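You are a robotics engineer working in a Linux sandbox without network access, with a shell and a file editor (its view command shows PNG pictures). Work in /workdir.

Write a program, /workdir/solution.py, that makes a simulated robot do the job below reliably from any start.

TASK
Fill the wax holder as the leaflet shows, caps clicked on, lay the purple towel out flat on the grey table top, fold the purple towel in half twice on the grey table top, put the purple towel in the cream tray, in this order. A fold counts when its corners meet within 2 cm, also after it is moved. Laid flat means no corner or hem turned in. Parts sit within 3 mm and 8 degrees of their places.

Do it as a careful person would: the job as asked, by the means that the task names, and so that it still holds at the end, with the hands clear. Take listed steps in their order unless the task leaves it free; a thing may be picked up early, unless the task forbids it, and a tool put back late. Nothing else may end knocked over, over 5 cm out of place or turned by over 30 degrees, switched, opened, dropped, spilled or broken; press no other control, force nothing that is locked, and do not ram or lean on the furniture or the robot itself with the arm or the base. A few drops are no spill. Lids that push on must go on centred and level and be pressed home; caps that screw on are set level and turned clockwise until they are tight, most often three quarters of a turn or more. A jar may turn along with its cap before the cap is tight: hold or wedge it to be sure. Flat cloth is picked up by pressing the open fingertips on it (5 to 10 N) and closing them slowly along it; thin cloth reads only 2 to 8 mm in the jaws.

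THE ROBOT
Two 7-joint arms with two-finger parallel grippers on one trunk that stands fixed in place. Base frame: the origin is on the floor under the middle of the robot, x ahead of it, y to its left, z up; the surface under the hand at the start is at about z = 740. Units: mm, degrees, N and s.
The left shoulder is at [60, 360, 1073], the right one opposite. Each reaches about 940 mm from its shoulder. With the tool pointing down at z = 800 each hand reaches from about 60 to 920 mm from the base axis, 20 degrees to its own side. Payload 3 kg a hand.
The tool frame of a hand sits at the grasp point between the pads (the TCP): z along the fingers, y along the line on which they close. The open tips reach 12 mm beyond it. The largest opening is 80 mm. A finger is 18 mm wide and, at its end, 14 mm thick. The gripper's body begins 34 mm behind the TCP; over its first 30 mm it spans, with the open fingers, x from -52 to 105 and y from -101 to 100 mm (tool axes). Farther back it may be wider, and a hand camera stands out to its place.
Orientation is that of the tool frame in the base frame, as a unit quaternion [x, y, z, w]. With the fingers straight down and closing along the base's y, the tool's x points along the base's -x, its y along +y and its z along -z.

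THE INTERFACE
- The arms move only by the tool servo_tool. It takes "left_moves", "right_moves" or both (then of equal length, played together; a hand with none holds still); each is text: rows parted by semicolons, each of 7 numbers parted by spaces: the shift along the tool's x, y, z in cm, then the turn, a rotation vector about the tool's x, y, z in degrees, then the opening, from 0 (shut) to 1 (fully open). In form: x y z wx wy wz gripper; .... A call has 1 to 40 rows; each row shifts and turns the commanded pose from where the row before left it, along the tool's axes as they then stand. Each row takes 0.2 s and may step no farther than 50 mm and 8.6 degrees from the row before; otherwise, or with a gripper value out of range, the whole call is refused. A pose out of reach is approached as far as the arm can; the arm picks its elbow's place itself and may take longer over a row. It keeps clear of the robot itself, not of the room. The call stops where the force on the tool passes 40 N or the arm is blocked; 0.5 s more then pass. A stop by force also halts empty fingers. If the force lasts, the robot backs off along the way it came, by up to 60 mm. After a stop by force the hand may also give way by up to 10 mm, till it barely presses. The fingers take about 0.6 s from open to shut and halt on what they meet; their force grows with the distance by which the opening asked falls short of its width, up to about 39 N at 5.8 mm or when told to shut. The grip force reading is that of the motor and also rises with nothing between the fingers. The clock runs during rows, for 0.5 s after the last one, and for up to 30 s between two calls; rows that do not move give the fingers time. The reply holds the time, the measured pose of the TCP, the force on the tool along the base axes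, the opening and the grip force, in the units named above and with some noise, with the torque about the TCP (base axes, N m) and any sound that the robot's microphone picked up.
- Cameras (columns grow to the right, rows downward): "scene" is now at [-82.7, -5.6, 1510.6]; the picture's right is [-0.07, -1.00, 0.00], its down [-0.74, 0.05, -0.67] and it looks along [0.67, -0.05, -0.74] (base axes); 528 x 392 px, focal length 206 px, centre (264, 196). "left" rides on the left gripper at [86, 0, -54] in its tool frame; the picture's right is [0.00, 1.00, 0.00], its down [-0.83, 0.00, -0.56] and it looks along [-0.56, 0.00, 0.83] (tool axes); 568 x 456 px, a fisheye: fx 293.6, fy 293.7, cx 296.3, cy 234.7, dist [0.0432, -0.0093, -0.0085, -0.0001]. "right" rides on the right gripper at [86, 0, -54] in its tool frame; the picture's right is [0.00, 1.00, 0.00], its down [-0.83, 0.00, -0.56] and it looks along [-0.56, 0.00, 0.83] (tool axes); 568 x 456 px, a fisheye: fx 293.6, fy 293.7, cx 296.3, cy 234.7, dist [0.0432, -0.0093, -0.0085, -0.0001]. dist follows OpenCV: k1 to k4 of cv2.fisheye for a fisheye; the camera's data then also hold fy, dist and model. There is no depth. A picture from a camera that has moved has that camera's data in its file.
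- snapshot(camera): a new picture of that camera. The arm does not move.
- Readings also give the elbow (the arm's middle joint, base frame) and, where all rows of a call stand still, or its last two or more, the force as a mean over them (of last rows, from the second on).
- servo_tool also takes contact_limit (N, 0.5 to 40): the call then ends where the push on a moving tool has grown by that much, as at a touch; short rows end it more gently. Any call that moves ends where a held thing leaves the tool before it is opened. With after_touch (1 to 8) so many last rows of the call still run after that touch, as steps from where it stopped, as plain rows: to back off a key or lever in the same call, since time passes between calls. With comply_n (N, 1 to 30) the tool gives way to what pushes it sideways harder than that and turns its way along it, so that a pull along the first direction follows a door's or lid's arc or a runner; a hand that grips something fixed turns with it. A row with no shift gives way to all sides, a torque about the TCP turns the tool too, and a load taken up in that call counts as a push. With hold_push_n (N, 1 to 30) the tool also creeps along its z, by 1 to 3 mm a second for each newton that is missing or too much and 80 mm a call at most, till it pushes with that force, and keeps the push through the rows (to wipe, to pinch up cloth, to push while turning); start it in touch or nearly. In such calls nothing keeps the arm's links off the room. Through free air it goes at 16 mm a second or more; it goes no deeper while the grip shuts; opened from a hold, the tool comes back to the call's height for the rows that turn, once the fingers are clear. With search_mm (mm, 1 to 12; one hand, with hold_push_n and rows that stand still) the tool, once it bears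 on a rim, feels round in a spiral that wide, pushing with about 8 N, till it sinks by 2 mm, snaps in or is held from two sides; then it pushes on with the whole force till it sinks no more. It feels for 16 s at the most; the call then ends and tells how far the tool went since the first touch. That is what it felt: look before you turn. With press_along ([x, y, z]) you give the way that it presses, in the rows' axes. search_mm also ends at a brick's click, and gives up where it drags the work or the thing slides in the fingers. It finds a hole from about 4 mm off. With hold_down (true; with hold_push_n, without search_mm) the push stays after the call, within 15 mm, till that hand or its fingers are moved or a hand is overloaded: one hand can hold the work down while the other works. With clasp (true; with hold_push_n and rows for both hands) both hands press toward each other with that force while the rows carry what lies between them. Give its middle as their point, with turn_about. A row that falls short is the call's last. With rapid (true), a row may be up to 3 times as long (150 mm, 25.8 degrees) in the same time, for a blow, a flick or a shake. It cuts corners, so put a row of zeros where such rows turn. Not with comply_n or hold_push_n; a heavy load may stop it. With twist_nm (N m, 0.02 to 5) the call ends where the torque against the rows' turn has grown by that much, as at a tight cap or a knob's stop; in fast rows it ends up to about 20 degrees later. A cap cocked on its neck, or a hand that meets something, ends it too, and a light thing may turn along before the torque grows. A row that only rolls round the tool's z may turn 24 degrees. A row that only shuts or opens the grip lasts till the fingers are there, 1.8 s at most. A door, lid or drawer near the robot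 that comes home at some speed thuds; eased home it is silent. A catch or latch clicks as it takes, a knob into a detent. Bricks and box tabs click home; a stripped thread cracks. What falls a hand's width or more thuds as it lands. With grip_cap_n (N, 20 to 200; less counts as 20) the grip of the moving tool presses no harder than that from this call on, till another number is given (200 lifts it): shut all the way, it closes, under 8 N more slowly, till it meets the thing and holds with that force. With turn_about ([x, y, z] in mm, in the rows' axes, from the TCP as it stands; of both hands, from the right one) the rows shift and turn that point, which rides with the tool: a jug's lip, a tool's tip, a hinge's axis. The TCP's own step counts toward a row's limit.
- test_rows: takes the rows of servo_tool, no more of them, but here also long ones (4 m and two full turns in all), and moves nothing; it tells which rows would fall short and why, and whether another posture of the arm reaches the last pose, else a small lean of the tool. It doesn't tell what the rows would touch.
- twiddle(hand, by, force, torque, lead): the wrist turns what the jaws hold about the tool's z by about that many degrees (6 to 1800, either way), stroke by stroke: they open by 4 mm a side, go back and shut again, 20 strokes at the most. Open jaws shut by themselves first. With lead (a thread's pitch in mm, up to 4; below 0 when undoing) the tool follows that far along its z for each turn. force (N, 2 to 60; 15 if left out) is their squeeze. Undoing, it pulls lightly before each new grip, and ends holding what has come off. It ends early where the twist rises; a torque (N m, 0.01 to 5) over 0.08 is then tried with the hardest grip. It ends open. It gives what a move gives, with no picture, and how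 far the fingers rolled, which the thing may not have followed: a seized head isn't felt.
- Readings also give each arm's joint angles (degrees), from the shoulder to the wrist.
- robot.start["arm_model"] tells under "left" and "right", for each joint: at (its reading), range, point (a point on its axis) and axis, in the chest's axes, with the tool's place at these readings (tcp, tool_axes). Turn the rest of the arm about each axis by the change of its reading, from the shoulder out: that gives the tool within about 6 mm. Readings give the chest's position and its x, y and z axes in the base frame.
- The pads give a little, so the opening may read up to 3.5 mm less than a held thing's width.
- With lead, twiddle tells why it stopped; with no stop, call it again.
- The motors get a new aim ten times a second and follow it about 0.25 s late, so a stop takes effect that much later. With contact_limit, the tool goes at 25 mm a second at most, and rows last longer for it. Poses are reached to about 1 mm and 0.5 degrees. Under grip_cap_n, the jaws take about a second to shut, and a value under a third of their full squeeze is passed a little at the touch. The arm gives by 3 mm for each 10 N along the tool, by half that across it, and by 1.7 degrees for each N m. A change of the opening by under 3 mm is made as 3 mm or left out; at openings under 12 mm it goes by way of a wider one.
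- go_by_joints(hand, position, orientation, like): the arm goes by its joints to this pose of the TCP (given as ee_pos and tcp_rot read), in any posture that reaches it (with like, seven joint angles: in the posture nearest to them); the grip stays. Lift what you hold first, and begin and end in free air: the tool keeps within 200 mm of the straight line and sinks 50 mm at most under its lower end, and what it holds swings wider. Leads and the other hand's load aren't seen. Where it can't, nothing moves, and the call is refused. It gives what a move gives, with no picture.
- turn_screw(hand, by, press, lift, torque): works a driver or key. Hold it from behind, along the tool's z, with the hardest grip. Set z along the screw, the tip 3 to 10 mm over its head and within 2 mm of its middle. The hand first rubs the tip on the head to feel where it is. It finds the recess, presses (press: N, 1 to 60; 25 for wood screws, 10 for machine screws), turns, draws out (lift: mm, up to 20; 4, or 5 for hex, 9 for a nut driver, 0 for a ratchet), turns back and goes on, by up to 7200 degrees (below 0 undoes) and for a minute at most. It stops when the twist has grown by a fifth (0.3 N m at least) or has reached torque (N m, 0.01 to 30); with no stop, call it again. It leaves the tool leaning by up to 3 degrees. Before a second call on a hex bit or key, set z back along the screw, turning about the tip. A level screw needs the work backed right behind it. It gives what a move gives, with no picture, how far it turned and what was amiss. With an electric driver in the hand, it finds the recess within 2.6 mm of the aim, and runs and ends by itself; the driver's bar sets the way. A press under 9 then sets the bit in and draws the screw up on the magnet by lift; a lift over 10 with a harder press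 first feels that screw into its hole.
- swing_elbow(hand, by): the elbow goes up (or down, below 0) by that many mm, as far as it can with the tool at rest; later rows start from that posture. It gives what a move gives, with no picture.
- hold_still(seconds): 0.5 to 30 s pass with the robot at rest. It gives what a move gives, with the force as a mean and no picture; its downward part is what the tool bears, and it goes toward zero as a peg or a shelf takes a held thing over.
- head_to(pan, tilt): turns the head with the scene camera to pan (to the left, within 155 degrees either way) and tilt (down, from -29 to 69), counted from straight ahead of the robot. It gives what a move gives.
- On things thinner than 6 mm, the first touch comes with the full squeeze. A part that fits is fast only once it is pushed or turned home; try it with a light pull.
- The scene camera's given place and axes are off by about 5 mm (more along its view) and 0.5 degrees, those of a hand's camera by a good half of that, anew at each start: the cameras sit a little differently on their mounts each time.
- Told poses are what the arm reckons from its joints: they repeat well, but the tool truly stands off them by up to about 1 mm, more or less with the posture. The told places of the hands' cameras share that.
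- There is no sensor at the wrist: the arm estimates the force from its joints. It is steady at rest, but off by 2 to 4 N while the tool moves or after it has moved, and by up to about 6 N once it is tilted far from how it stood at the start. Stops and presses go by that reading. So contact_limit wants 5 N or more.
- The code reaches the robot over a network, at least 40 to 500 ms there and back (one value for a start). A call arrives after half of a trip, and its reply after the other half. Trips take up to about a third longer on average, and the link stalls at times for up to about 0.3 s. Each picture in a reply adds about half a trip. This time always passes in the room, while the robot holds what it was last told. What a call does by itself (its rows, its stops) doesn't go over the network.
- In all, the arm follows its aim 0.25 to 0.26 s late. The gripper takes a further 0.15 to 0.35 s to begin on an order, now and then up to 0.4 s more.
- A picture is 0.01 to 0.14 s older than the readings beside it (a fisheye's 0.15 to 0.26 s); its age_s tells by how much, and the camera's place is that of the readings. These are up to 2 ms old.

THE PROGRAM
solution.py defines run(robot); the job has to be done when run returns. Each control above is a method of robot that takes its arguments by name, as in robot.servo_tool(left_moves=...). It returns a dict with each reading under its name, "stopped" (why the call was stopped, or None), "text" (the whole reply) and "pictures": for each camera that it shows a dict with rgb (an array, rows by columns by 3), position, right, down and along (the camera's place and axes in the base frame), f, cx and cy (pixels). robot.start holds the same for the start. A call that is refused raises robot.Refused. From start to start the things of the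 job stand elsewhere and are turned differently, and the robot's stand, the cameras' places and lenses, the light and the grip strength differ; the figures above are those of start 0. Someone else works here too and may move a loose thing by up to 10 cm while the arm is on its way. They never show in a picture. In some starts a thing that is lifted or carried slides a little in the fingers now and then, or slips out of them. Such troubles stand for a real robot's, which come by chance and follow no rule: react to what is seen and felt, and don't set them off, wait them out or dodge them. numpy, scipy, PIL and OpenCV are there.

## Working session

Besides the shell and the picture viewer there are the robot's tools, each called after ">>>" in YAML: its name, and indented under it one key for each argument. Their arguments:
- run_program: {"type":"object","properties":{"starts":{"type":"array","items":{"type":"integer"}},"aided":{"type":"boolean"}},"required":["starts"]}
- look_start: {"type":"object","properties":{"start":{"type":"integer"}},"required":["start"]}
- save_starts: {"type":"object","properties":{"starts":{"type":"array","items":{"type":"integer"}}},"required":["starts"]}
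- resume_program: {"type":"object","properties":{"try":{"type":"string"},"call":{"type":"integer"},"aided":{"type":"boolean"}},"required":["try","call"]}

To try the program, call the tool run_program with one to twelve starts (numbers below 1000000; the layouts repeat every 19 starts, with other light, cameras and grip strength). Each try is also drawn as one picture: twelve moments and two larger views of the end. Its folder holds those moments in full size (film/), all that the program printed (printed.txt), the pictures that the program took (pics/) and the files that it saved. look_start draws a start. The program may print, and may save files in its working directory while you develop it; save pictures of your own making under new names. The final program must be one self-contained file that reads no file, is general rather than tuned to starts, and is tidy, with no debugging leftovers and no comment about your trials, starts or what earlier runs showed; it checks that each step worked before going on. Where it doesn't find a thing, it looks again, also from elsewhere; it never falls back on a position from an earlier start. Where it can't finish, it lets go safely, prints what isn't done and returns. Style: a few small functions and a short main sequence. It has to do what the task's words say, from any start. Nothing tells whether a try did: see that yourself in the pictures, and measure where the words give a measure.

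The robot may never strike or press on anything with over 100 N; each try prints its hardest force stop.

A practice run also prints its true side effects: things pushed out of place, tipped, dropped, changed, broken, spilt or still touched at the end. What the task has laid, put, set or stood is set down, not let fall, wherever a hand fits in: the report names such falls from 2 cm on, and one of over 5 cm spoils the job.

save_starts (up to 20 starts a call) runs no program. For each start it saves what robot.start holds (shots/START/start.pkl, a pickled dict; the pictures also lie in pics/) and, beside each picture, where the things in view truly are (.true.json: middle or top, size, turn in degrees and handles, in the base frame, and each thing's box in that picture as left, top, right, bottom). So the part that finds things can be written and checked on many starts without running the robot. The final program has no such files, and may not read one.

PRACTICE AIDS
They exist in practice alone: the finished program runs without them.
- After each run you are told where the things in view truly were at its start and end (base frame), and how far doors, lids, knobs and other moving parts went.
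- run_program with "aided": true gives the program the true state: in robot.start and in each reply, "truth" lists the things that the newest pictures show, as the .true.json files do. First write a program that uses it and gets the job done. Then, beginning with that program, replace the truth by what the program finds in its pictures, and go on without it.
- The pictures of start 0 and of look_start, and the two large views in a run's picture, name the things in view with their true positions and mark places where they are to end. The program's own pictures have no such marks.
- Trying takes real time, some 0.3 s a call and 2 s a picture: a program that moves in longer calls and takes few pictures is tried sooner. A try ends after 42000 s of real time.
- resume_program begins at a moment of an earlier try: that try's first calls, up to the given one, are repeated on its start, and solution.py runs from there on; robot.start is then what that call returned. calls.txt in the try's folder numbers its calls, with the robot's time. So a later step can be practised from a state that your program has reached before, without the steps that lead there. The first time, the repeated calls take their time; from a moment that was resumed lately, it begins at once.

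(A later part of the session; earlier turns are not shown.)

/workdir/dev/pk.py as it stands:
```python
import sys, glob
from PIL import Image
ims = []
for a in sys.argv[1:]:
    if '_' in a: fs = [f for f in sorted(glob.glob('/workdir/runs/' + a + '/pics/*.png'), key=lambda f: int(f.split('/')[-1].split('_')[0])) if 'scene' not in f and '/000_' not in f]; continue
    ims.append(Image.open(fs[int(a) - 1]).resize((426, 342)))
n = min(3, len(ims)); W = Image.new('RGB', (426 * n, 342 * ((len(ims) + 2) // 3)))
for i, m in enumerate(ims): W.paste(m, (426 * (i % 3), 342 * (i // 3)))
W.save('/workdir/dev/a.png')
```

>>> run_program:
  starts: [380,382,383,388,389,392,393,394,395,396,397,401]
  aided: true

```text
start 380: the program ran to its end; ended at 800 s after 459 calls; force stops 0; side effects: none; picture: runs/114_start380/film.png
truly, at the start (base frame, mm): wooden holder middle [481.0, 319.0, 757.0], turned -90.0 degrees; yellow wax cartridge middle [759.0, 122.0, 800.0], turned 152.0 degrees; pink wax cartridge middle [592.0, 348.0, 800.0], turned -95.0 degrees; green oil bottle middle [751.0, 357.0, 788.0], turned -103.0 degrees; blue talc shaker middle [667.0, 192.0, 780.0], turned 85.0 degrees; cartridge cap middle [614.0, 282.0, 753.0], turned -4.0 degrees; cartridge cap middle [600.0, 142.0, 753.0], turned -19.0 degrees; talc cap middle [625.0, 460.0, 748.0], turned -159.0 degrees; purple towel middle [575.0, -109.0, 766.0], its own corners [[517.0, -181.0, 743.0], [609.0, -105.0, 742.0], [653.0, 21.0, 756.0], [438.0, -97.0, 744.0]], 27% lying open; grey table top top [760.0, -50.0, 740.0], turned -90.0 degrees; cream tray inside top [565.0, -385.0, 744.0], turned -90.0 degrees; cream tray middle [565.0, -385.0, 754.0], turned -90.0 degrees
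truly, at the end (base frame, mm): wooden holder middle [481.0, 319.0, 757.0], turned -90.0 degrees; yellow wax cartridge middle [514.0, 356.0, 806.0], turned 91.0 degrees; pink wax cartridge middle [515.0, 283.0, 806.0], turned -90.0 degrees; green oil bottle middle [455.0, 355.0, 794.0], turned -55.0 degrees; blue talc shaker middle [457.0, 282.0, 786.0], turned -179.0 degrees; cartridge cap middle [514.0, 356.0, 859.0], turned 91.0 degrees; cartridge cap middle [515.0, 283.0, 859.0], turned -90.0 degrees; talc cap middle [457.0, 282.0, 825.0], turned -126.0 degrees; purple towel middle [596.0, -436.0, 757.0], its own corners [[686.0, -505.0, 751.0], [681.0, -505.0, 757.0], [695.0, -499.0, 773.0], [694.0, -502.0, 747.0]], 25% lying open; grey table top top [760.0, -50.0, 740.0], turned -90.0 degrees; cream tray inside top [564.0, -391.0, 744.0], turned -91.0 degrees; cream tray middle [564.0, -391.0, 754.0], turned -91.0 degrees
== fill_holder ok call 232 t378
== lay_flat ok call 325 t547
F1 w[3.1, 2.8] | l L388 seen[1,1] end[-31,-43] moved[-5,-1] err[-6,-18] | r L396 seen[6,1] end[-19,18] moved[-1,0] err[-2,-10]
== spin ok call 364 t621
F2 w[4.7, 6.5] pre far[10,-3] near[16,-6] | L258 seen[8,3] mid[9,-6] end[-23,-28] moved[-2,2] | ib,it,ot [[9,-6],[19,-14],[-5,2]] max 29
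 turn_t ib,it,ot [[10,-7],[18,-14],[-4,-1]] max 26 z6,11,22 [-347,-105][-177,109]
 square ib,it,ot [[7,-7],[7,-14],[-6,1]] max 20 z3,8,24 [-269,-113][-120,103]
 gather at call 412
 put_in ib,it,ot [[5,-6],[12,-7],[-8,8]] max 25 z6,13,16 [-57,-108][101,108]
 square ib,it,ot [[6,-3],[11,-6],[-8,0]] max 20 z4,9,12 [-62,-67][95,136]
 square ib,it,ot [[3,-8],[3,-13],[-4,0]] max 15 z4,10,22 [-31,-75][114,136]
[[109,131,7],[112,123,11],[112,118,17],[105,131,29]] gap 15
[[117,128,7],[120,120,11],[120,115,17],[114,129,33]] gap 15
done
END own [[686,-505,751],[681,-505,757],[695,-499,773],[694,-502,747]] gaps [5,11,15,9,13,3]

start 382: the program ran to its end; ended at 903 s after 487 calls; force stops 0; side effects: none; picture: runs/114_start382/film.png
truly, at the start (base frame, mm): wooden holder middle [316.0, 310.0, 757.0], turned -102.0 degrees; yellow wax cartridge middle [580.0, 12.0, 800.0], turned -19.0 degrees; pink wax cartridge middle [520.0, 346.0, 800.0], turned 45.0 degrees; green oil bottle middle [302.0, 458.0, 788.0], turned 22.0 degrees; blue talc shaker middle [502.0, 137.0, 780.0], turned 127.0 degrees; cartridge cap middle [447.0, 420.0, 753.0], turned -33.0 degrees; cartridge cap middle [296.0, 116.0, 753.0], turned -75.0 degrees; talc cap middle [617.0, 130.0, 748.0], turned -87.0 degrees; purple towel middle [391.0, -99.0, 769.0], its own corners [[330.0, -164.0, 743.0], [423.0, -90.0, 743.0], [477.0, 33.0, 752.0], [260.0, -73.0, 750.0]], 26% lying open; grey table top top [560.0, -50.0, 740.0], turned -90.0 degrees; cream tray inside top [365.0, -385.0, 744.0], turned -90.0 degrees; waxing leaflet middle [789.0, 75.0, 873.0], turned -94.0 degrees
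truly, at the end (base frame, mm): wooden holder middle [316.0, 311.0, 757.0], turned -102.0 degrees; yellow wax cartridge middle [355.0, 339.0, 806.0], turned -103.0 degrees; pink wax cartridge middle [341.0, 269.0, 806.0], turned 78.0 degrees; green oil bottle middle [298.0, 352.0, 794.0], turned -41.0 degrees; blue talc shaker middle [284.0, 282.0, 786.0], turned 23.0 degrees; cartridge cap middle [355.0, 339.0, 859.0], turned 77.0 degrees; cartridge cap middle [341.0, 269.0, 859.0], turned -102.0 degrees; talc cap middle [284.0, 282.0, 825.0], turned -90.0 degrees; purple towel middle [397.0, -434.0, 758.0], its own corners [[491.0, -496.0, 747.0], [495.0, -493.0, 781.0], [491.0, -501.0, 755.0], [491.0, -499.0, 750.0]], 25% lying open; grey table top top [560.0, -50.0, 740.0], turned -90.0 degrees; cream tray inside top [365.0, -388.0, 744.0], turned -91.0 degrees; cream tray middle [365.0, -388.0, 754.0], turned -91.0 degrees
== fill_holder ok call 213 t361
== lay_flat ok call 349 t628
F1 w[4.5, 4.6] | l L376 seen[2,0] end[-43,-44] moved[1,-1] err[-5,-14] | r L374 seen[0,-1] end[-47,17] moved[-5,0] err[-12,-12]
== spin ok call 390 t712
F2 w[6.9, 9.3] pre far[11,-10] near[14,-6] | L254 seen[7,5] mid[9,-12] end[-26,-27] moved[0,0] | ib,it,ot [[11,-9],[24,-15],[6,-5]] max 28
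 turn_t ib,it,ot [[10,-8],[20,-11],[3,-5]] max 23 z4,5,26 [-347,-109][-177,105]
 square ib,it,ot [[3,-8],[8,-13],[0,-6]] max 15 z3,3,32 [-267,-113][-120,103]
 gather at call 440
 put_in ib,it,ot [[7,0],[15,2],[-5,12]] max 22 z4,7,24 [-61,-112][99,104]
 square ib,it,ot [[7,0],[14,2],[-5,4]] max 19 z4,7,24 [-62,-64][100,143]
 square ib,it,ot [[4,0],[8,0],[-8,5]] max 17 z4,7,30 [-33,-72][115,141]
[[104,129,7],[108,129,11],[112,129,14],[96,134,37]] gap 17
[[111,127,7],[114,127,10],[116,127,15],[108,131,41]] gap 9
done
END own [[491,-496,747],[495,-493,781],[491,-501,755],[491,-499,750]] gaps [5,5,9,3,7,2]

start 383: the program ran to its end; ended at 1026 s after 522 calls; force stops 0; side effects: none; picture: runs/114_start383/film.png
truly, at the start (base frame, mm): wooden holder middle [683.0, 332.0, 757.0], turned 180.0 degrees; yellow wax cartridge middle [648.0, 213.0, 800.0], turned 64.0 degrees; pink wax cartridge middle [575.0, 416.0, 800.0], turned 74.0 degrees; green oil bottle middle [639.0, 540.0, 788.0], turned -2.0 degrees; blue talc shaker middle [744.0, 202.0, 780.0], turned -41.0 degrees; cartridge cap middle [826.0, 214.0, 753.0], turned -140.0 degrees; cartridge cap middle [563.0, 168.0, 753.0], turned -81.0 degrees; talc cap middle [824.0, 387.0, 748.0], turned 146.0 degrees; purple towel middle [628.0, -24.0, 770.0], its own corners [[558.0, -80.0, 743.0], [665.0, -28.0, 744.0], [741.0, 82.0, 754.0], [500.0, 17.0, 744.0]], 27% lying open; grey table top top [810.0, 0.0, 740.0], turned -90.0 degrees; cream tray inside top [615.0, -335.0, 744.0], turned -90.0 degrees; cream tray middle [615.0, -335.0, 754.0], turned -90.0 degrees
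truly, at the end (base frame, mm): wooden holder middle [684.0, 332.0, 757.0], turned -180.0 degrees; yellow wax cartridge middle [721.0, 299.0, 806.0], turned -180.0 degrees; pink wax cartridge middle [649.0, 299.0, 806.0], turned 0.0 degrees; green oil bottle middle [719.0, 357.0, 794.0], turned -59.0 degrees; blue talc shaker middle [649.0, 357.0, 786.0], turned 107.0 degrees; cartridge cap middle [649.0, 299.0, 859.0], turned -179.0 degrees; cartridge cap middle [721.0, 299.0, 859.0], turned 1.0 degrees; talc cap middle [649.0, 357.0, 825.0], turned -113.0 degrees; purple towel middle [648.0, -380.0, 758.0], its own corners [[744.0, -443.0, 747.0], [747.0, -437.0, 779.0], [738.0, -452.0, 748.0], [739.0, -447.0, 747.0]], 25% lying open; grey table top top [810.0, 0.0, 740.0], turned -90.0 degrees; cream tray inside top [615.0, -338.0, 744.0], turned -91.0 degrees; cream tray middle [615.0, -338.0, 754.0], turned -91.0 degrees
looking again: the part slipped out
looking again: the pink cartridge had to be moved
== fill_holder ok call 336 t662
== lay_flat ok call 388 t755
F1 w[4.2, 4.2] | l L379 seen[2,1] end[-38,-43] moved[-4,1] err[0,-20] | r L380 seen[2,0] end[-39,19] moved[-6,1] err[-4,-13]
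== spin ok call 427 t831
F2 w[6.3, 10.1] pre far[12,-1] near[19,2] | L263 seen[9,6] mid[11,-4] end[-17,-27] moved[2,0] | ib,it,ot [[12,-2],[25,-1],[-1,4]] max 27
 turn_t ib,it,ot [[11,-2],[21,-1],[-5,1]] max 26 z4,8,28 [-346,-107][-176,105]
 square ib,it,ot [[8,-2],[8,-3],[-6,2]] max 15 z1,8,34 [-271,-117][-121,101]
 gather at call 475
 put_in ib,it,ot [[9,-6],[18,-6],[-8,8]] max 30 z2,4,22 [-58,-110][105,103]
 square ib,it,ot [[9,-5],[18,-5],[-8,0]] max 26 z2,4,23 [-58,-65][106,143]
 square ib,it,ot [[5,-5],[10,-5],[-13,2]] max 24 z0,2,28 [-38,-73][112,140]
[[102,131,7],[107,126,7],[112,126,9],[89,133,35]] gap 24
[[108,129,7],[112,124,7],[117,123,8],[102,132,39]] gap 17
done
END own [[744,-443,747],[747,-437,779],[738,-452,748],[739,-447,747]] gaps [7,11,17,6,13,5]

start 388: the program ran to its end; ended at 1888 s after 824 calls; force stops 0; side effects: none; picture: runs/114_start388/film.png
truly, at the start (base frame, mm): wooden holder middle [625.0, 268.0, 757.0], turned 163.0 degrees; yellow wax cartridge middle [762.0, 199.0, 800.0], turned 17.0 degrees; pink wax cartridge middle [770.0, 124.0, 800.0], turned 64.0 degrees; green oil bottle middle [787.0, 475.0, 788.0], turned -71.0 degrees; blue talc shaker middle [633.0, 405.0, 780.0], turned 47.0 degrees; cartridge cap middle [747.0, 306.0, 753.0], turned 80.0 degrees; cartridge cap middle [918.0, 272.0, 753.0], turned 3.0 degrees; talc cap middle [586.0, 77.0, 748.0], turned 122.0 degrees; purple towel middle [681.0, -72.0, 769.0], its own corners [[637.0, -151.0, 743.0], [716.0, -71.0, 743.0], [747.0, 61.0, 754.0], [556.0, -68.0, 744.0]], 25% lying open; grey table top top [860.0, -50.0, 740.0], turned -90.0 degrees; cream tray inside top [665.0, -385.0, 744.0], turned -90.0 degrees; cream tray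 middle [665.0, -385.0, 754.0], turned -90.0 degrees
truly, at the end (base frame, mm): wooden holder middle [625.0, 268.0, 757.0], turned 163.0 degrees; yellow wax cartridge middle [651.0, 227.0, 806.0], turned -17.0 degrees; pink wax cartridge middle [581.0, 248.0, 806.0], turned 163.0 degrees; green oil bottle middle [668.0, 283.0, 794.0], turned -76.0 degrees; blue talc shaker middle [599.0, 303.0, 786.0], turned 23.0 degrees; cartridge cap middle [581.0, 248.0, 859.0], turned 163.0 degrees; cartridge cap middle [651.0, 227.0, 859.0], turned 163.0 degrees; talc cap middle [599.0, 303.0, 825.0], turned 88.0 degrees; purple towel middle [695.0, -434.0, 760.0], its own corners [[788.0, -495.0, 749.0], [767.0, -504.0, 787.0], [786.0, -503.0, 747.0], [783.0, -499.0, 748.0]], 25% lying open; grey table top top [860.0, -50.0, 740.0], turned -90.0 degrees; cream tray inside top [664.0, -390.0, 744.0], turned -91.0 degrees; cream tray middle [664.0, -390.0, 754.0], turned -91.0 degrees
looking again: the part slipped out
looking again: the oil bottle is not in the jaws
looking again: the oil bottle is not in the jaws
looking again: the oil bottle is not in the jaws
looking again: the oil bottle is not in the jaws
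looking again: the oil bottle is not in the jaws
looking again: the oil bottle is not in the jaws
looking again: the oil bottle is not where it was
looking again: the oil bottle is not where it was
looking again: the cartridge cap is not where it was
== fill_holder ok call 608 t1401
== lay_flat ok call 691 t1591
F1 w[4.3, 2.7] | l L378 seen[2,-1] end[-38,-44] moved[-1,0] err[5,-19] | r L379 seen[1,-1] end[-42,17] moved[-5,-1] err[-7,-12]
== spin ok call 730 t1676
F2 w[6.2, 12.9] pre far[13,-6] near[19,5] | L262 seen[11,3] mid[11,-9] end[-11,-28] moved[0,0] | ib,it,ot [[11,-9],[28,-1],[3,-1]] max 28
 turn_t ib,it,ot [[10,-9],[23,1],[-2,-2]] max 25 z4,7,28 [-350,-108][-177,106]
 square ib,it,ot [[2,-10],[7,-2],[-4,-2]] max 11 z4,6,38 [-263,-119][-119,100]
 gather at call 778
 put_in ib,it,ot [[8,-7],[20,-4],[6,-42]] max 42 z1,5,36 [-55,-123][107,86]
 square ib,it,ot [[8,-6],[20,-3],[8,-34]] max 35 z1,5,31 [-55,-78][107,135]
 square ib,it,ot [[4,-5],[9,-2],[11,-32]] max 34 z0,0,34 [-32,-77][117,134]
[[103,128,7],[112,126,7],[107,123,7],[114,96,41]] gap 34
[[118,121,7],[114,118,8],[110,123,9],[119,102,47]] gap 23
done
END own [[788,-495,749],[767,-504,787],[786,-503,747],[783,-499,748]] gaps [23,8,19,6,17,5]

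start 389: the program ran to its end; ended at 1449 s after 669 calls; force stops 0; side effects: none; picture: runs/114_start389/film.png
truly, at the start (base frame, mm): wooden holder middle [532.0, 317.0, 757.0], turned -85.0 degrees; yellow wax cartridge middle [758.0, 289.0, 800.0], turned 142.0 degrees; pink wax cartridge middle [768.0, 413.0, 800.0], turned 97.0 degrees; green oil bottle middle [670.0, 381.0, 788.0], turned -42.0 degrees; blue talc shaker middle [837.0, 435.0, 780.0], turned 13.0 degrees; cartridge cap middle [742.0, 218.0, 753.0], turned 90.0 degrees; cartridge cap middle [592.0, 473.0, 753.0], turned 45.0 degrees; talc cap middle [677.0, 279.0, 748.0], turned 131.0 degrees; purple towel middle [645.0, -55.0, 768.0], its own corners [[603.0, -133.0, 743.0], [667.0, -35.0, 744.0], [689.0, 87.0, 756.0], [513.0, -77.0, 743.0]], 25% lying open; grey table top top [810.0, 0.0, 740.0], turned -90.0 degrees; cream tray inside top [615.0, -335.0, 744.0], turned -90.0 degrees; cream tray middle [615.0, -335.0, 754.0], turned -90.0 degrees
truly, at the end (base frame, mm): wooden holder middle [533.0, 317.0, 757.0], turned -85.0 degrees; yellow wax cartridge middle [562.0, 355.0, 806.0], turned 95.0 degrees; pink wax cartridge middle [568.0, 284.0, 806.0], turned 95.0 degrees; green oil bottle middle [504.0, 351.0, 794.0], turned 83.0 degrees; blue talc shaker middle [510.0, 279.0, 786.0], turned 51.0 degrees; cartridge cap middle [562.0, 355.0, 859.0], turned 95.0 degrees; cartridge cap middle [568.0, 284.0, 859.0], turned 94.0 degrees; talc cap middle [510.0, 279.0, 825.0], turned -32.0 degrees; purple towel middle [647.0, -381.0, 757.0], its own corners [[741.0, -448.0, 753.0], [745.0, -444.0, 757.0], [747.0, -441.0, 753.0], [738.0, -441.0, 790.0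]], 25% lying open; grey table top top [810.0, 0.0, 740.0], turned -90.0 degrees; cream tray inside top [615.0, -336.0, 744.0], turned -90.0 degrees; cream tray middle [615.0, -336.0, 754.0], turned -90.0 degrees
looking again: the part slipped out
looking again: the pink cartridge had to be moved
looking again: the part slipped out
looking again: the part slipped out
== fill_holder ok call 398 t862
== lay_flat ok call 535 t1153
F1 w[4.3, 4.7] | l L381 seen[2,-1] end[-37,-44] moved[-5,0] err[3,-18] | r L381 seen[3,4] end[-37,21] moved[-3,1] err[-3,-10]
== spin ok call 574 t1238
F2 w[4.7, 12.9] pre far[11,-3] near[18,2] | L263 seen[8,3] mid[10,-5] end[-17,-29] moved[0,0] | ib,it,ot [[10,-1],[21,-6],[-1,-9]] max 22
 turn_t ib,it,ot [[11,-2],[21,-6],[-1,-10]] max 22 z8,8,26 [-347,-106][-174,102]
 square ib,it,ot [[7,-4],[11,-9],[-3,-9]] max 14 z8,8,30 [-266,-118][-118,99]
 gather at call 622
 put_in ib,it,ot [[10,-10],[21,-11],[4,-12]] max 24 z4,6,22 [-60,-108][101,106]
 square ib,it,ot [[10,0],[22,-1],[3,-1]] max 22 z5,8,22 [-62,-73][102,139]
 square ib,it,ot [[9,-1],[16,-5],[5,-4]] max 17 z7,5,27 [-37,-81][113,138]
[[97,133,9],[113,128,14],[106,132,16],[102,129,36]] gap 17
[[114,127,13],[107,133,13],[110,131,17],[107,124,50]] gap 9
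done
END own [[741,-448,753],[745,-444,757],[747,-441,753],[738,-441,790]] gaps [6,9,4,8,8,9]

start 392: the program ran to its end; ended at 359 s after 180 calls; force stops 0; side effects: none; picture: runs/114_start392/film.png
truly, at the start (base frame, mm): wooden holder middle [448.0, 165.0, 757.0], turned -1.0 degrees; yellow wax cartridge middle [567.0, 313.0, 800.0], turned -175.0 degrees; pink wax cartridge middle [760.0, 365.0, 800.0], turned -33.0 degrees; green oil bottle middle [639.0, 441.0, 788.0], turned -133.0 degrees; blue talc shaker middle [692.0, 276.0, 780.0], turned -173.0 degrees; cartridge cap middle [809.0, 297.0, 753.0], turned 166.0 degrees; cartridge cap middle [625.0, 125.0, 753.0], turned -76.0 degrees; talc cap middle [446.0, 298.0, 748.0], turned 98.0 degrees; purple towel middle [500.0, -66.0, 769.0], its own corners [[436.0, -130.0, 743.0], [536.0, -70.0, 744.0], [603.0, 44.0, 754.0], [366.0, -45.0, 743.0]], 27% lying open; grey table top top [660.0, -50.0, 740.0], turned -90.0 degrees; cream tray inside top [465.0, -385.0, 744.0], turned -90.0 degrees; cream tray middle [465.0, -385.0, 754.0], turned -90.0 degrees; waxing leaflet middle [808.0, 13.0, 873.0], turned -91.0 degrees
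truly, at the end (base frame, mm): wooden holder middle [448.0, 165.0, 757.0], turned 0.0 degrees; yellow wax cartridge middle [411.0, 197.0, 806.0], turned 179.0 degrees; pink wax cartridge middle [429.0, 148.0, 796.0], turned 86.0 degrees; green oil bottle middle [639.0, 441.0, 788.0], turned -133.0 degrees; blue talc shaker middle [692.0, 276.0, 780.0], turned -173.0 degrees; cartridge cap middle [809.0, 297.0, 753.0], turned 166.0 degrees; cartridge cap middle [625.0, 125.0, 753.0], turned -76.0 degrees; talc cap middle [446.0, 298.0, 748.0], turned 98.0 degrees; purple towel middle [500.0, -66.0, 769.0], its own corners [[436.0, -130.0, 743.0], [536.0, -70.0, 744.0], [603.0, 44.0, 754.0], [366.0, -45.0, 743.0]], 27% lying open; grey table top top [660.0, -50.0, 740.0], turned -90.0 degrees; cream tray inside top [465.0, -385.0, 744.0], turned -90.0 degrees; cream tray middle [465.0, -385.0, 754.0], turned -90.0 degrees
looking again: the part slipped out
looking again: the part slipped out
the pink cartridge can't be found; not done: fill the wax holder; lay out and fold the towel and put it in the tray
END own [[436,-130,743],[536,-70,744],[603,44,754],[366,-45,743]] gaps [117,241,132,110,172,253]

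start 393: the program ran to its end; ended at 810 s after 466 calls; force stops 0; side effects: none; picture: runs/114_start393/film.png
truly, at the start (base frame, mm): wooden holder middle [492.0, 270.0, 757.0], turned -67.0 degrees; yellow wax cartridge middle [788.0, 397.0, 800.0], turned 38.0 degrees; pink wax cartridge middle [626.0, 200.0, 800.0], turned -89.0 degrees; green oil bottle middle [683.0, 386.0, 788.0], turned 30.0 degrees; blue talc shaker middle [759.0, 37.0, 780.0], turned -96.0 degrees; cartridge cap middle [618.0, 69.0, 753.0], turned 160.0 degrees; cartridge cap middle [684.0, 127.0, 753.0], turned -116.0 degrees; talc cap middle [700.0, 275.0, 748.0], turned 158.0 degrees; purple towel middle [587.0, -129.0, 770.0], its own corners [[518.0, -179.0, 743.0], [623.0, -124.0, 744.0], [696.0, -17.0, 757.0], [454.0, -90.0, 744.0]], 26% lying open; grey table top top [760.0, -100.0, 740.0], turned -90.0 degrees; cream tray inside top [565.0, -435.0, 744.0], turned -90.0 degrees; cream tray middle [565.0, -435.0, 754.0], turned -90.0 degrees
truly, at the end (base frame, mm): wooden holder middle [492.0, 271.0, 757.0], turned -67.0 degrees; yellow wax cartridge middle [508.0, 316.0, 806.0], turned -67.0 degrees; pink wax cartridge middle [537.0, 250.0, 806.0], turned -66.0 degrees; green oil bottle middle [454.0, 294.0, 794.0], turned 88.0 degrees; blue talc shaker middle [483.0, 227.0, 786.0], turned 27.0 degrees; cartridge cap middle [537.0, 250.0, 859.0], turned 114.0 degrees; cartridge cap middle [508.0, 316.0, 859.0], turned -67.0 degrees; talc cap middle [483.0, 227.0, 825.0], turned -102.0 degrees; purple towel middle [597.0, -481.0, 757.0], its own corners [[690.0, -551.0, 747.0], [698.0, -533.0, 780.0], [688.0, -550.0, 756.0], [693.0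, -547.0, 752.0]], 25% lying open; grey table top top [760.0, -100.0, 740.0], turned -90.0 degrees; cream tray inside top [565.0, -438.0, 744.0], turned -90.0 degrees; cream tray middle [565.0, -438.0, 754.0], turned -90.0 degrees
SLID yellow cartridge [-0.0,-0.2,11.5] [0.0,0.0,0.0]
looking again: the part slipped out
== fill_holder ok call 286 t475
== lay_flat ok call 332 t558
F1 w[7.4, 4.6] | l L381 seen[1,3] end[-39,-41] moved[-1,0] err[-2,-15] | r L380 seen[1,2] end[-41,19] moved[-4,0] err[-5,-10]
== spin ok call 371 t633
F2 w[6.5, 14.1] pre far[11,-4] near[16,-3] | L264 seen[8,6] mid[11,-8] end[-17,-25] moved[0,0] | ib,it,ot [[11,-6],[20,-4],[-3,3]] max 25
 turn_t ib,it,ot [[11,-6],[19,-5],[-5,2]] max 25 z3,10,29 [-342,-108][-178,106]
 square ib,it,ot [[7,-6],[7,-6],[-9,4]] max 19 z3,9,34 [-269,-112][-120,103]
 gather at call 419
 put_in ib,it,ot [[2,4],[11,-1],[-15,13]] max 30 z6,8,23 [-61,-122][106,106]
 square ib,it,ot [[2,4],[11,0],[-21,4]] max 32 z5,11,25 [-57,-69][107,137]
 square ib,it,ot [[-2,4],[2,-1],[-25,7]] max 28 z5,9,28 [-35,-75][114,136]
[[111,125,7],[109,129,12],[113,124,16],[86,132,35]] gap 28
[[117,124,7],[113,127,12],[116,122,16],[99,132,40]] gap 20
done
END own [[690,-551,747],[698,-533,780],[688,-550,756],[693,-547,752]] gaps [20,2,20,5,15,6]

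start 394: the program ran to its end; ended at 639 s after 380 calls; force stops 0; side effects: none; picture: runs/114_start394/film.png
truly, at the start (base frame, mm): wooden holder middle [586.0, 277.0, 757.0], turned 114.0 degrees; yellow wax cartridge middle [762.0, 263.0, 800.0], turned -47.0 degrees; pink wax cartridge middle [824.0, 201.0, 800.0], turned -55.0 degrees; green oil bottle middle [738.0, 435.0, 788.0], turned -162.0 degrees; blue talc shaker middle [825.0, 86.0, 780.0], turned 164.0 degrees; cartridge cap middle [727.0, 370.0, 753.0], turned -108.0 degrees; cartridge cap middle [829.0, 363.0, 753.0], turned 154.0 degrees; talc cap middle [831.0, 450.0, 748.0], turned -161.0 degrees; purple towel middle [686.0, -42.0, 771.0], its own corners [[611.0, -94.0, 743.0], [719.0, -42.0, 744.0], [796.0, 65.0, 756.0], [555.0, -4.0, 745.0]], 26% lying open; grey table top top [810.0, 0.0, 740.0], turned -90.0 degrees; cream tray inside top [615.0, -335.0, 744.0], turned -90.0 degrees; cream tray middle [615.0, -335.0, 754.0], turned -90.0 degrees
truly, at the end (base frame, mm): wooden holder middle [587.0, 277.0, 757.0], turned 114.0 degrees; yellow wax cartridge middle [573.0, 231.0, 806.0], turned -67.0 degrees; pink wax cartridge middle [544.0, 297.0, 806.0], turned -66.0 degrees; green oil bottle middle [626.0, 254.0, 794.0], turned 79.0 degrees; blue talc shaker middle [598.0, 320.0, 786.0], turned 44.0 degrees; cartridge cap middle [544.0, 297.0, 859.0], turned -67.0 degrees; cartridge cap middle [573.0, 231.0, 859.0], turned 114.0 degrees; talc cap middle [598.0, 320.0, 825.0], turned 117.0 degrees; purple towel middle [646.0, -384.0, 758.0], its own corners [[737.0, -449.0, 747.0], [739.0, -457.0, 780.0], [735.0, -454.0, 747.0], [738.0, -451.0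, 754.0]], 25% lying open; grey table top top [810.0, 0.0, 740.0], turned -90.0 degrees; cream tray inside top [614.0, -340.0, 744.0], turned -91.0 degrees; cream tray middle [614.0, -340.0, 754.0], turned -91.0 degrees
== fill_holder ok call 198 t306
== lay_flat ok call 246 t393
F1 w[4.5, 4.5] | l L369 seen[4,-2] end[-43,-45] moved[0,0] err[-5,-18] | r L380 seen[1,-1] end[-40,17] moved[-5,0] err[-5,-13]
== spin ok call 285 t464
F2 w[6.4, 14.3] pre far[14,-5] near[16,-6] | L257 seen[9,3] mid[5,-5] end[-19,-27] moved[0,0] | ib,it,ot [[6,-1],[26,-14],[17,-6]] max 30
 turn_t ib,it,ot [[6,-1],[24,-10],[12,-4]] max 26 z5,1,23 [-346,-104][-178,107]
 square ib,it,ot [[4,-3],[8,-12],[8,-4]] max 14 z10,0,29 [-268,-116][-117,103]
 gather at call 333
 put_in ib,it,ot [[2,1],[18,-2],[5,6]] max 18 z5,1,26 [-55,-114][102,109]
 square ib,it,ot [[3,0],[19,-2],[6,6]] max 19 z6,1,25 [-56,-77][104,144]
 square ib,it,ot [[1,1],[7,-2],[4,4]] max 7 z7,0,31 [-37,-84][113,141]
[[105,124,7],[112,122,7],[106,125,14],[108,128,38]] gap 7
[[114,122,7],[119,121,7],[116,124,14],[122,125,40]] gap 8
done
END own [[737,-449,747],[739,-457,780],[735,-454,747],[738,-451,754]] gaps [8,5,5,2,6,4]

start 395: the program ran to its end; ended at 389 s after 175 calls; force stops 0; side effects: none; picture: runs/114_start395/film.png
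truly, at the start (base frame, mm): wooden holder middle [488.0, 534.0, 757.0], turned 6.0 degrees; yellow wax cartridge middle [601.0, 156.0, 800.0], turned 95.0 degrees; pink wax cartridge middle [708.0, 178.0, 800.0], turned -56.0 degrees; green oil bottle middle [731.0, 299.0, 788.0], turned -90.0 degrees; blue talc shaker middle [507.0, 294.0, 780.0], turned -31.0 degrees; cartridge cap middle [448.0, 148.0, 753.0], turned 111.0 degrees; cartridge cap middle [724.0, 395.0, 753.0], turned 7.0 degrees; talc cap middle [371.0, 171.0, 748.0], turned 47.0 degrees; purple towel middle [548.0, -29.0, 771.0], its own corners [[477.0, -81.0, 743.0], [580.0, -27.0, 744.0], [652.0, 86.0, 756.0], [416.0, -2.0, 743.0]], 25% lying open; grey table top top [660.0, 0.0, 740.0], turned -90.0 degrees; cream tray inside top [465.0, -335.0, 744.0], turned -90.0 degrees
truly, at the end (base frame, mm): wooden holder middle [488.0, 534.0, 757.0], turned 6.0 degrees; yellow wax cartridge middle [449.0, 562.0, 806.0], turned -174.0 degrees; pink wax cartridge middle [521.0, 569.0, 806.0], turned 6.0 degrees; green oil bottle middle [589.0, 458.0, 757.0], turned -65.0 degrees; blue talc shaker middle [527.0, 511.0, 786.0], turned 126.0 degrees; cartridge cap middle [448.0, 148.0, 753.0], turned 111.0 degrees; cartridge cap middle [724.0, 395.0, 753.0], turned 7.0 degrees; talc cap middle [371.0, 171.0, 748.0], turned 47.0 degrees; purple towel middle [548.0, -29.0, 771.0], its own corners [[477.0, -81.0, 743.0], [580.0, -27.0, 744.0], [652.0, 86.0, 756.0], [416.0, -2.0, 743.0]], 25% lying open; grey table top top [660.0, 0.0, 740.0], turned -90.0 degrees; cream tray inside top [465.0, -335.0, 744.0], turned -90.0 degrees; cream tray middle [465.0, -335.0, 754.0], turned -90.0 degrees
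looking again: the part slipped out
the oil bottle can't be found; not done: fill the wax holder; lay out and fold the towel and put it in the tray
END own [[477,-81,743],[580,-27,744],[652,86,756],[416,-2,743]] gaps [116,242,134,100,166,252]

start 396: the program ran to its end; ended at 718 s after 414 calls; force stops 0; side effects: none; picture: runs/114_start396/film.png
truly, at the start (base frame, mm): wooden holder middle [491.0, 331.0, 757.0], turned -71.0 degrees; yellow wax cartridge middle [765.0, -27.0, 800.0], turned -46.0 degrees; pink wax cartridge middle [678.0, 119.0, 800.0], turned 151.0 degrees; green oil bottle middle [637.0, 177.0, 788.0], turned -101.0 degrees; blue talc shaker middle [662.0, 259.0, 780.0], turned 113.0 degrees; cartridge cap middle [716.0, 429.0, 753.0], turned -41.0 degrees; cartridge cap middle [477.0, -1.0, 753.0], turned -114.0 degrees; talc cap middle [708.0, 345.0, 748.0], turned -82.0 degrees; purple towel middle [600.0, -143.0, 770.0], its own corners [[540.0, -206.0, 743.0], [637.0, -144.0, 744.0], [697.0, -21.0, 756.0], [467.0, -140.0, 745.0]], 26% lying open; grey table top top [760.0, -100.0, 740.0], turned -90.0 degrees; cream tray inside top [565.0, -435.0, 744.0], turned -90.0 degrees; cream tray middle [565.0, -435.0, 754.0], turned -90.0 degrees
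truly, at the end (base frame, mm): wooden holder middle [492.0, 331.0, 757.0], turned -71.0 degrees; yellow wax cartridge middle [511.0, 376.0, 806.0], turned -71.0 degrees; pink wax cartridge middle [535.0, 307.0, 806.0], turned 109.0 degrees; green oil bottle middle [455.0, 356.0, 794.0], turned -17.0 degrees; blue talc shaker middle [480.0, 288.0, 786.0], turned -88.0 degrees; cartridge cap middle [511.0, 376.0, 859.0], turned -71.0 degrees; cartridge cap middle [535.0, 307.0, 859.0], turned 109.0 degrees; talc cap middle [480.0, 288.0, 825.0], turned -79.0 degrees; purple towel middle [597.0, -484.0, 757.0], its own corners [[694.0, -547.0, 747.0], [685.0, -548.0, 784.0], [692.0, -554.0, 754.0], [692.0, -555.0, 747.0]], 25% lying open; grey table top top [760.0, -100.0, 740.0], turned -90.0 degrees; cream tray inside top [564.0, -441.0, 744.0], turned -91.0 degrees; cream tray middle [564.0, -441.0, 754.0], turned -91.0 degrees
== fill_holder ok call 234 t385
== lay_flat ok call 280 t468
F1 w[5.0, 4.6] | l L381 seen[3,-1] end[-36,-45] moved[-2,0] err[11,-17] | r L380 seen[3,1] end[-37,18] moved[-3,1] err[-5,-11]
== spin ok call 319 t538
F2 w[6.5, 11.0] pre far[11,-3] near[17,10] | L255 seen[10,6] mid[10,-4] end[-22,-27] moved[2,0] | ib,it,ot [[10,0],[26,-5],[12,-12]] max 27
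 turn_t ib,it,ot [[11,-1],[23,-5],[8,-14]] max 24 z6,7,27 [-345,-104][-181,103]
 square ib,it,ot [[6,-2],[11,-7],[1,-13]] max 13 z6,6,38 [-269,-112][-120,101]
 gather at call 367
 put_in ib,it,ot [[8,-5],[17,-4],[1,-11]] max 17 z2,5,26 [-57,-103][100,108]
 square ib,it,ot [[10,-3],[17,-1],[1,-3]] max 17 z2,5,26 [-61,-69][99,137]
 square ib,it,ot [[10,-2],[11,-2],[1,-8]] max 12 z1,7,34 [-36,-76][113,136]
[[101,132,7],[111,130,8],[112,130,14],[102,124,41]] gap 12
[[112,129,7],[120,127,7],[119,127,14],[113,120,44]] gap 10
done
END own [[694,-547,747],[685,-548,784],[692,-554,754],[692,-555,747]] gaps [9,7,9,8,10,1]

start 397: the program ran to its end; ended at 204 s after 77 calls; force stops 0; side effects: none; picture: runs/114_start397/film.png
truly, at the start (base frame, mm): wooden holder middle [390.0, 395.0, 757.0], turned -79.0 degrees; yellow wax cartridge middle [565.0, 429.0, 800.0], turned 37.0 degrees; pink wax cartridge middle [734.0, 272.0, 800.0], turned 18.0 degrees; green oil bottle middle [482.0, 533.0, 788.0], turned 157.0 degrees; blue talc shaker middle [638.0, 353.0, 780.0], turned -110.0 degrees; cartridge cap middle [445.0, 213.0, 753.0], turned 32.0 degrees; cartridge cap middle [586.0, 519.0, 753.0], turned 112.0 degrees; talc cap middle [606.0, 244.0, 748.0], turned 23.0 degrees; purple towel middle [434.0, 56.0, 768.0], its own corners [[367.0, 1.0, 743.0], [471.0, 55.0, 743.0], [543.0, 165.0, 755.0], [302.0, 89.0, 743.0]], 26% lying open; grey table top top [660.0, 50.0, 740.0], turned -90.0 degrees; cream tray inside top [465.0, -285.0, 744.0], turned -90.0 degrees; waxing leaflet middle [890.0, 148.0, 873.0], turned -95.0 degrees; cream tray middle [465.0, -285.0, 754.0], turned -90.0 degrees
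truly, at the end (base frame, mm): wooden holder middle [390.0, 395.0, 757.0], turned -79.0 degrees; yellow wax cartridge middle [565.0, 429.0, 800.0], turned 37.0 degrees; pink wax cartridge middle [734.0, 272.0, 800.0], turned 18.0 degrees; green oil bottle middle [482.0, 533.0, 788.0], turned 157.0 degrees; blue talc shaker middle [638.0, 353.0, 780.0], turned -110.0 degrees; cartridge cap middle [445.0, 213.0, 753.0], turned 32.0 degrees; cartridge cap middle [586.0, 519.0, 753.0], turned 112.0 degrees; talc cap middle [606.0, 244.0, 748.0], turned 23.0 degrees; purple towel middle [434.0, 56.0, 768.0], its own corners [[367.0, 1.0, 743.0], [471.0, 55.0, 743.0], [543.0, 165.0, 755.0], [302.0, 89.0, 743.0]], 26% lying open; grey table top top [660.0, 50.0, 740.0], turned -90.0 degrees; cream tray inside top [465.0, -285.0, 744.0], turned -90.0 degrees; cream tray middle [465.0, -285.0, 754.0], turned -90.0 degrees
the yellow cartridge can't be found; not done: fill the wax holder; lay out and fold the towel and put it in the tray
END own [[367,1,743],[471,55,743],[543,165,755],[302,89,743]] gaps [117,241,131,109,172,253]

start 401: the program ran to its end; ended at 2103 s after 1087 calls; force stops 0; side effects: none; picture: runs/114_start401/film.png
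truly, at the start (base frame, mm): wooden holder middle [316.0, 310.0, 757.0], turned -102.0 degrees; yellow wax cartridge middle [580.0, 12.0, 800.0], turned -19.0 degrees; pink wax cartridge middle [520.0, 346.0, 800.0], turned 45.0 degrees; green oil bottle middle [302.0, 458.0, 788.0], turned 22.0 degrees; blue talc shaker middle [502.0, 137.0, 780.0], turned 127.0 degrees; cartridge cap middle [447.0, 420.0, 753.0], turned -33.0 degrees; cartridge cap middle [296.0, 116.0, 753.0], turned -75.0 degrees; talc cap middle [617.0, 130.0, 748.0], turned -87.0 degrees; purple towel middle [391.0, -99.0, 769.0], its own corners [[330.0, -164.0, 743.0], [423.0, -90.0, 743.0], [477.0, 33.0, 752.0], [260.0, -73.0, 750.0]], 26% lying open; grey table top top [560.0, -50.0, 740.0], turned -90.0 degrees; cream tray inside top [365.0, -385.0, 744.0], turned -90.0 degrees; waxing leaflet middle [789.0, 75.0, 873.0], turned -94.0 degrees; cream tray middle [365.0, -385.0, 754.0], turned -90.0 degrees
truly, at the end (base frame, mm): wooden holder middle [316.0, 311.0, 757.0], turned -102.0 degrees; yellow wax cartridge middle [356.0, 340.0, 806.0], turned -102.0 degrees; pink wax cartridge middle [341.0, 269.0, 806.0], turned 78.0 degrees; green oil bottle middle [300.0, 352.0, 794.0], turned 0.0 degrees; blue talc shaker middle [284.0, 282.0, 786.0], turned 23.0 degrees; cartridge cap middle [341.0, 269.0, 859.0], turned -102.0 degrees; cartridge cap middle [356.0, 340.0, 859.0], turned 78.0 degrees; talc cap middle [284.0, 282.0, 825.0], turned -84.0 degrees; purple towel middle [396.0, -435.0, 758.0], its own corners [[490.0, -502.0, 747.0], [494.0, -491.0, 788.0], [492.0, -502.0, 754.0], [489.0, -496.0, 752.0]], 25% lying open; grey table top top [560.0, -50.0, 740.0], turned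 -90.0 degrees; cream tray inside top [364.0, -389.0, 744.0], turned -91.0 degrees; cream tray middle [364.0, -389.0, 754.0], turned -91.0 degrees
looking again: the oil bottle is not where it was
== fill_holder ok call 322 t528
== lay_flat ok call 414 t724
F1 w[3.8, 2.6] | l L390 seen[4,-2] end[-24,-46] moved[-3,-1] err[-6,-19] | r L389 seen[6,1] end[-24,18] moved[-1,1] err[-8,-10]
looking again: the folded towel did not turn
looking again: the towel's corner can't be taken
== lay_flat ok call 946 t1788
F1 w[4.1, 4.3] | l L374 seen[4,-1] end[-41,-44] moved[-6,0] err[-4,-16] | r L375 seen[0,1] end[-45,18] moved[-4,1] err[-11,-11]
== spin ok call 990 t1887
F2 w[6.0, 8.4] pre far[11,-11] near[16,-1] | L253 seen[10,4] mid[7,-13] end[-22,-28] moved[4,0] | ib,it,ot [[7,-10],[23,-10],[9,-7]] max 25
 turn_t ib,it,ot [[8,-11],[21,-8],[2,-5]] max 22 z5,6,25 [-350,-105][-176,108]
 square ib,it,ot [[1,-10],[6,-9],[-6,-5]] max 13 z5,7,42 [-266,-116][-119,105]
 gather at call 1040
 put_in ib,it,ot [[5,0],[18,3],[-3,13]] max 23 z5,6,22 [-57,-106][108,111]
 square ib,it,ot [[5,0],[17,3],[-3,5]] max 20 z5,6,22 [-58,-65][106,142]
 square ib,it,ot [[2,-1],[8,1],[-4,5]] max 13 z6,6,29 [-33,-74][115,140]
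[[104,128,7],[112,129,13],[106,127,13],[100,133,36]] gap 13
[[117,125,7],[111,124,12],[117,127,14],[106,129,48]] gap 12
done
END own [[490,-502,747],[494,-491,788],[492,-502,754],[489,-496,752]] gaps [12,2,11,6,7,7]
```

```bash
cd /workdir; grep "# search\|# calib\|# fit holder\|table_corner" runs/114_start397/log.txt | cut -c1-130 | head -50; grep "# search" runs/114_start395/log.txt | grep oil | cut -c1-130; python3 dev/pk.py 114_start397 1 2 3
```

```text
   # search 0.7s leaflet [890.8,148.9,740.0] y-4 t0 sc 0.70
   # search 2.3s holder [391.4,392.6,740.0] y-78 t0 sc 0.82
   # fit holder -> [390.2,394.9,740.0] y-79 t0 d[-1.2,2.4,0.0] sc 0.92 n1520
   # fit holder -> [390.2,394.9,740.0] y-79 t0 d[0.0,0.0,0.0] sc 0.96 n1534
   # fit holder -> [390.2,394.9,740.0] y-79 t0 d[0.0,0.0,0.0] sc 0.96 n1536
   # calibrated 2.6s [1.2,1.4,-4.0,0.1,-0.0,0.3]
   # search 8.4s pink cartridge [733.9,272.3,740.0] y18 t0 sc 0.73
   # search 3.1s yellow cartridge [564.4,429.3,740.0] y40 t0 sc 0.35
   # search 1.6s oil bottle [481.0,532.8,740.0] y1 t0 sc 0.66
   # search 2.5s talc shaker [605.0,245.0,740.0] y-2 t0 sc 0.40
   # search 3.4s cartridge cap [444.3,213.6,740.0] y32 t0 sc 0.99
   # search 3.1s cartridge cap [585.1,519.8,740.0] y-68 t0 sc 0.99
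   # search 1.6s talc cap [605.4,244.9,740.0] y4 t0 sc 0.95
   # search 0.7s leaflet [891.7,148.7,740.0] y-5 t0 sc 0.62
   # search 2.1s holder [390.2,394.8,740.0] y-79 t0 sc 0.95
   # fit holder -> [390.2,394.9,740.0] y-79 t0 d[-0.0,0.1,0.0] sc 0.96 n2053
   # fit holder -> [390.2,394.9,740.0] y-79 t0 d[0.0,0.0,0.0] sc 0.96 n2053
   # fit holder -> [390.2,394.9,740.0] y-79 t0 d[0.0,0.0,0.0] sc 0.96 n2053
   # calibrated 2.4s [1.2,1.5,-3.9,0.1,-0.0,0.3]
   # search 2.5s pink cartridge [734.0,272.4,740.0] y18 t0 sc 0.73
   # search 3.4s yellow cartridge [565.0,429.2,740.0] y41 t0 sc 0.37
   # search 1.0s oil bottle [481.2,533.2,740.0] y41 t0 sc 0.61
   # search 1.2s talc shaker [637.6,353.6,740.0] y1 t0 sc 0.73
   # search 1.4s cartridge cap [444.4,213.6,740.0] y32 t0 sc 0.98
   # search 1.6s cartridge cap [585.3,519.7,740.0] y-68 t0 sc 0.91
   # search 0.7s talc cap [605.8,244.9,740.0] y4 t0 sc 0.95
   # search 0.4s leaflet [891.3,148.9,740.0] y-5 t0 sc 0.65
   # search 1.4s holder [390.0,395.1,740.0] y-79 t0 sc 0.95
   # fit holder -> [389.9,394.9,740.0] y-79 t0 d[-0.1,-0.1,0.0] sc 0.96 n1415
   # fit holder -> [389.9,394.9,740.0] y-79 t0 d[-0.0,-0.0,0.0] sc 0.96 n1414
   # fit holder -> [389.9,394.9,740.0] y-79 t0 d[-0.0,0.0,0.0] sc 0.96 n1415
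   # calibrated 1.2s [0.9,1.1,-4.0,0.0,0.0,0.3]
   # search 4.0s pink cartridge [733.9,272.5,740.0] y18 t0 sc 0.71
   # search 3.2s yellow cartridge [557.8,430.7,740.0] y65 t0 sc 0.33
   # search 0.6s oil bottle [481.0,533.4,740.0] y20 t0 sc 0.55
   # search 0.8s talc shaker [637.4,354.0,740.0] y2 t0 sc 0.77
   # search 0.6s cartridge cap [443.9,213.6,740.0] y32 t0 sc 0.98
   # search 0.7s cartridge cap [585.1,520.2,740.0] y-68 t0 sc 0.85
   # search 0.5s talc cap [605.4,245.1,740.0] y3 t0 sc 0.97
   # search 1.1s oil bottle [731.3,297.3,740.0] y-44 t0 sc 0.53
   # search 1.6s oil bottle [525.9,427.7,756.4] y115 t90 sc 0.32
   # search 0.9s oil bottle [647.4,499.9,756.4] y-52 t90 sc 0.20
```

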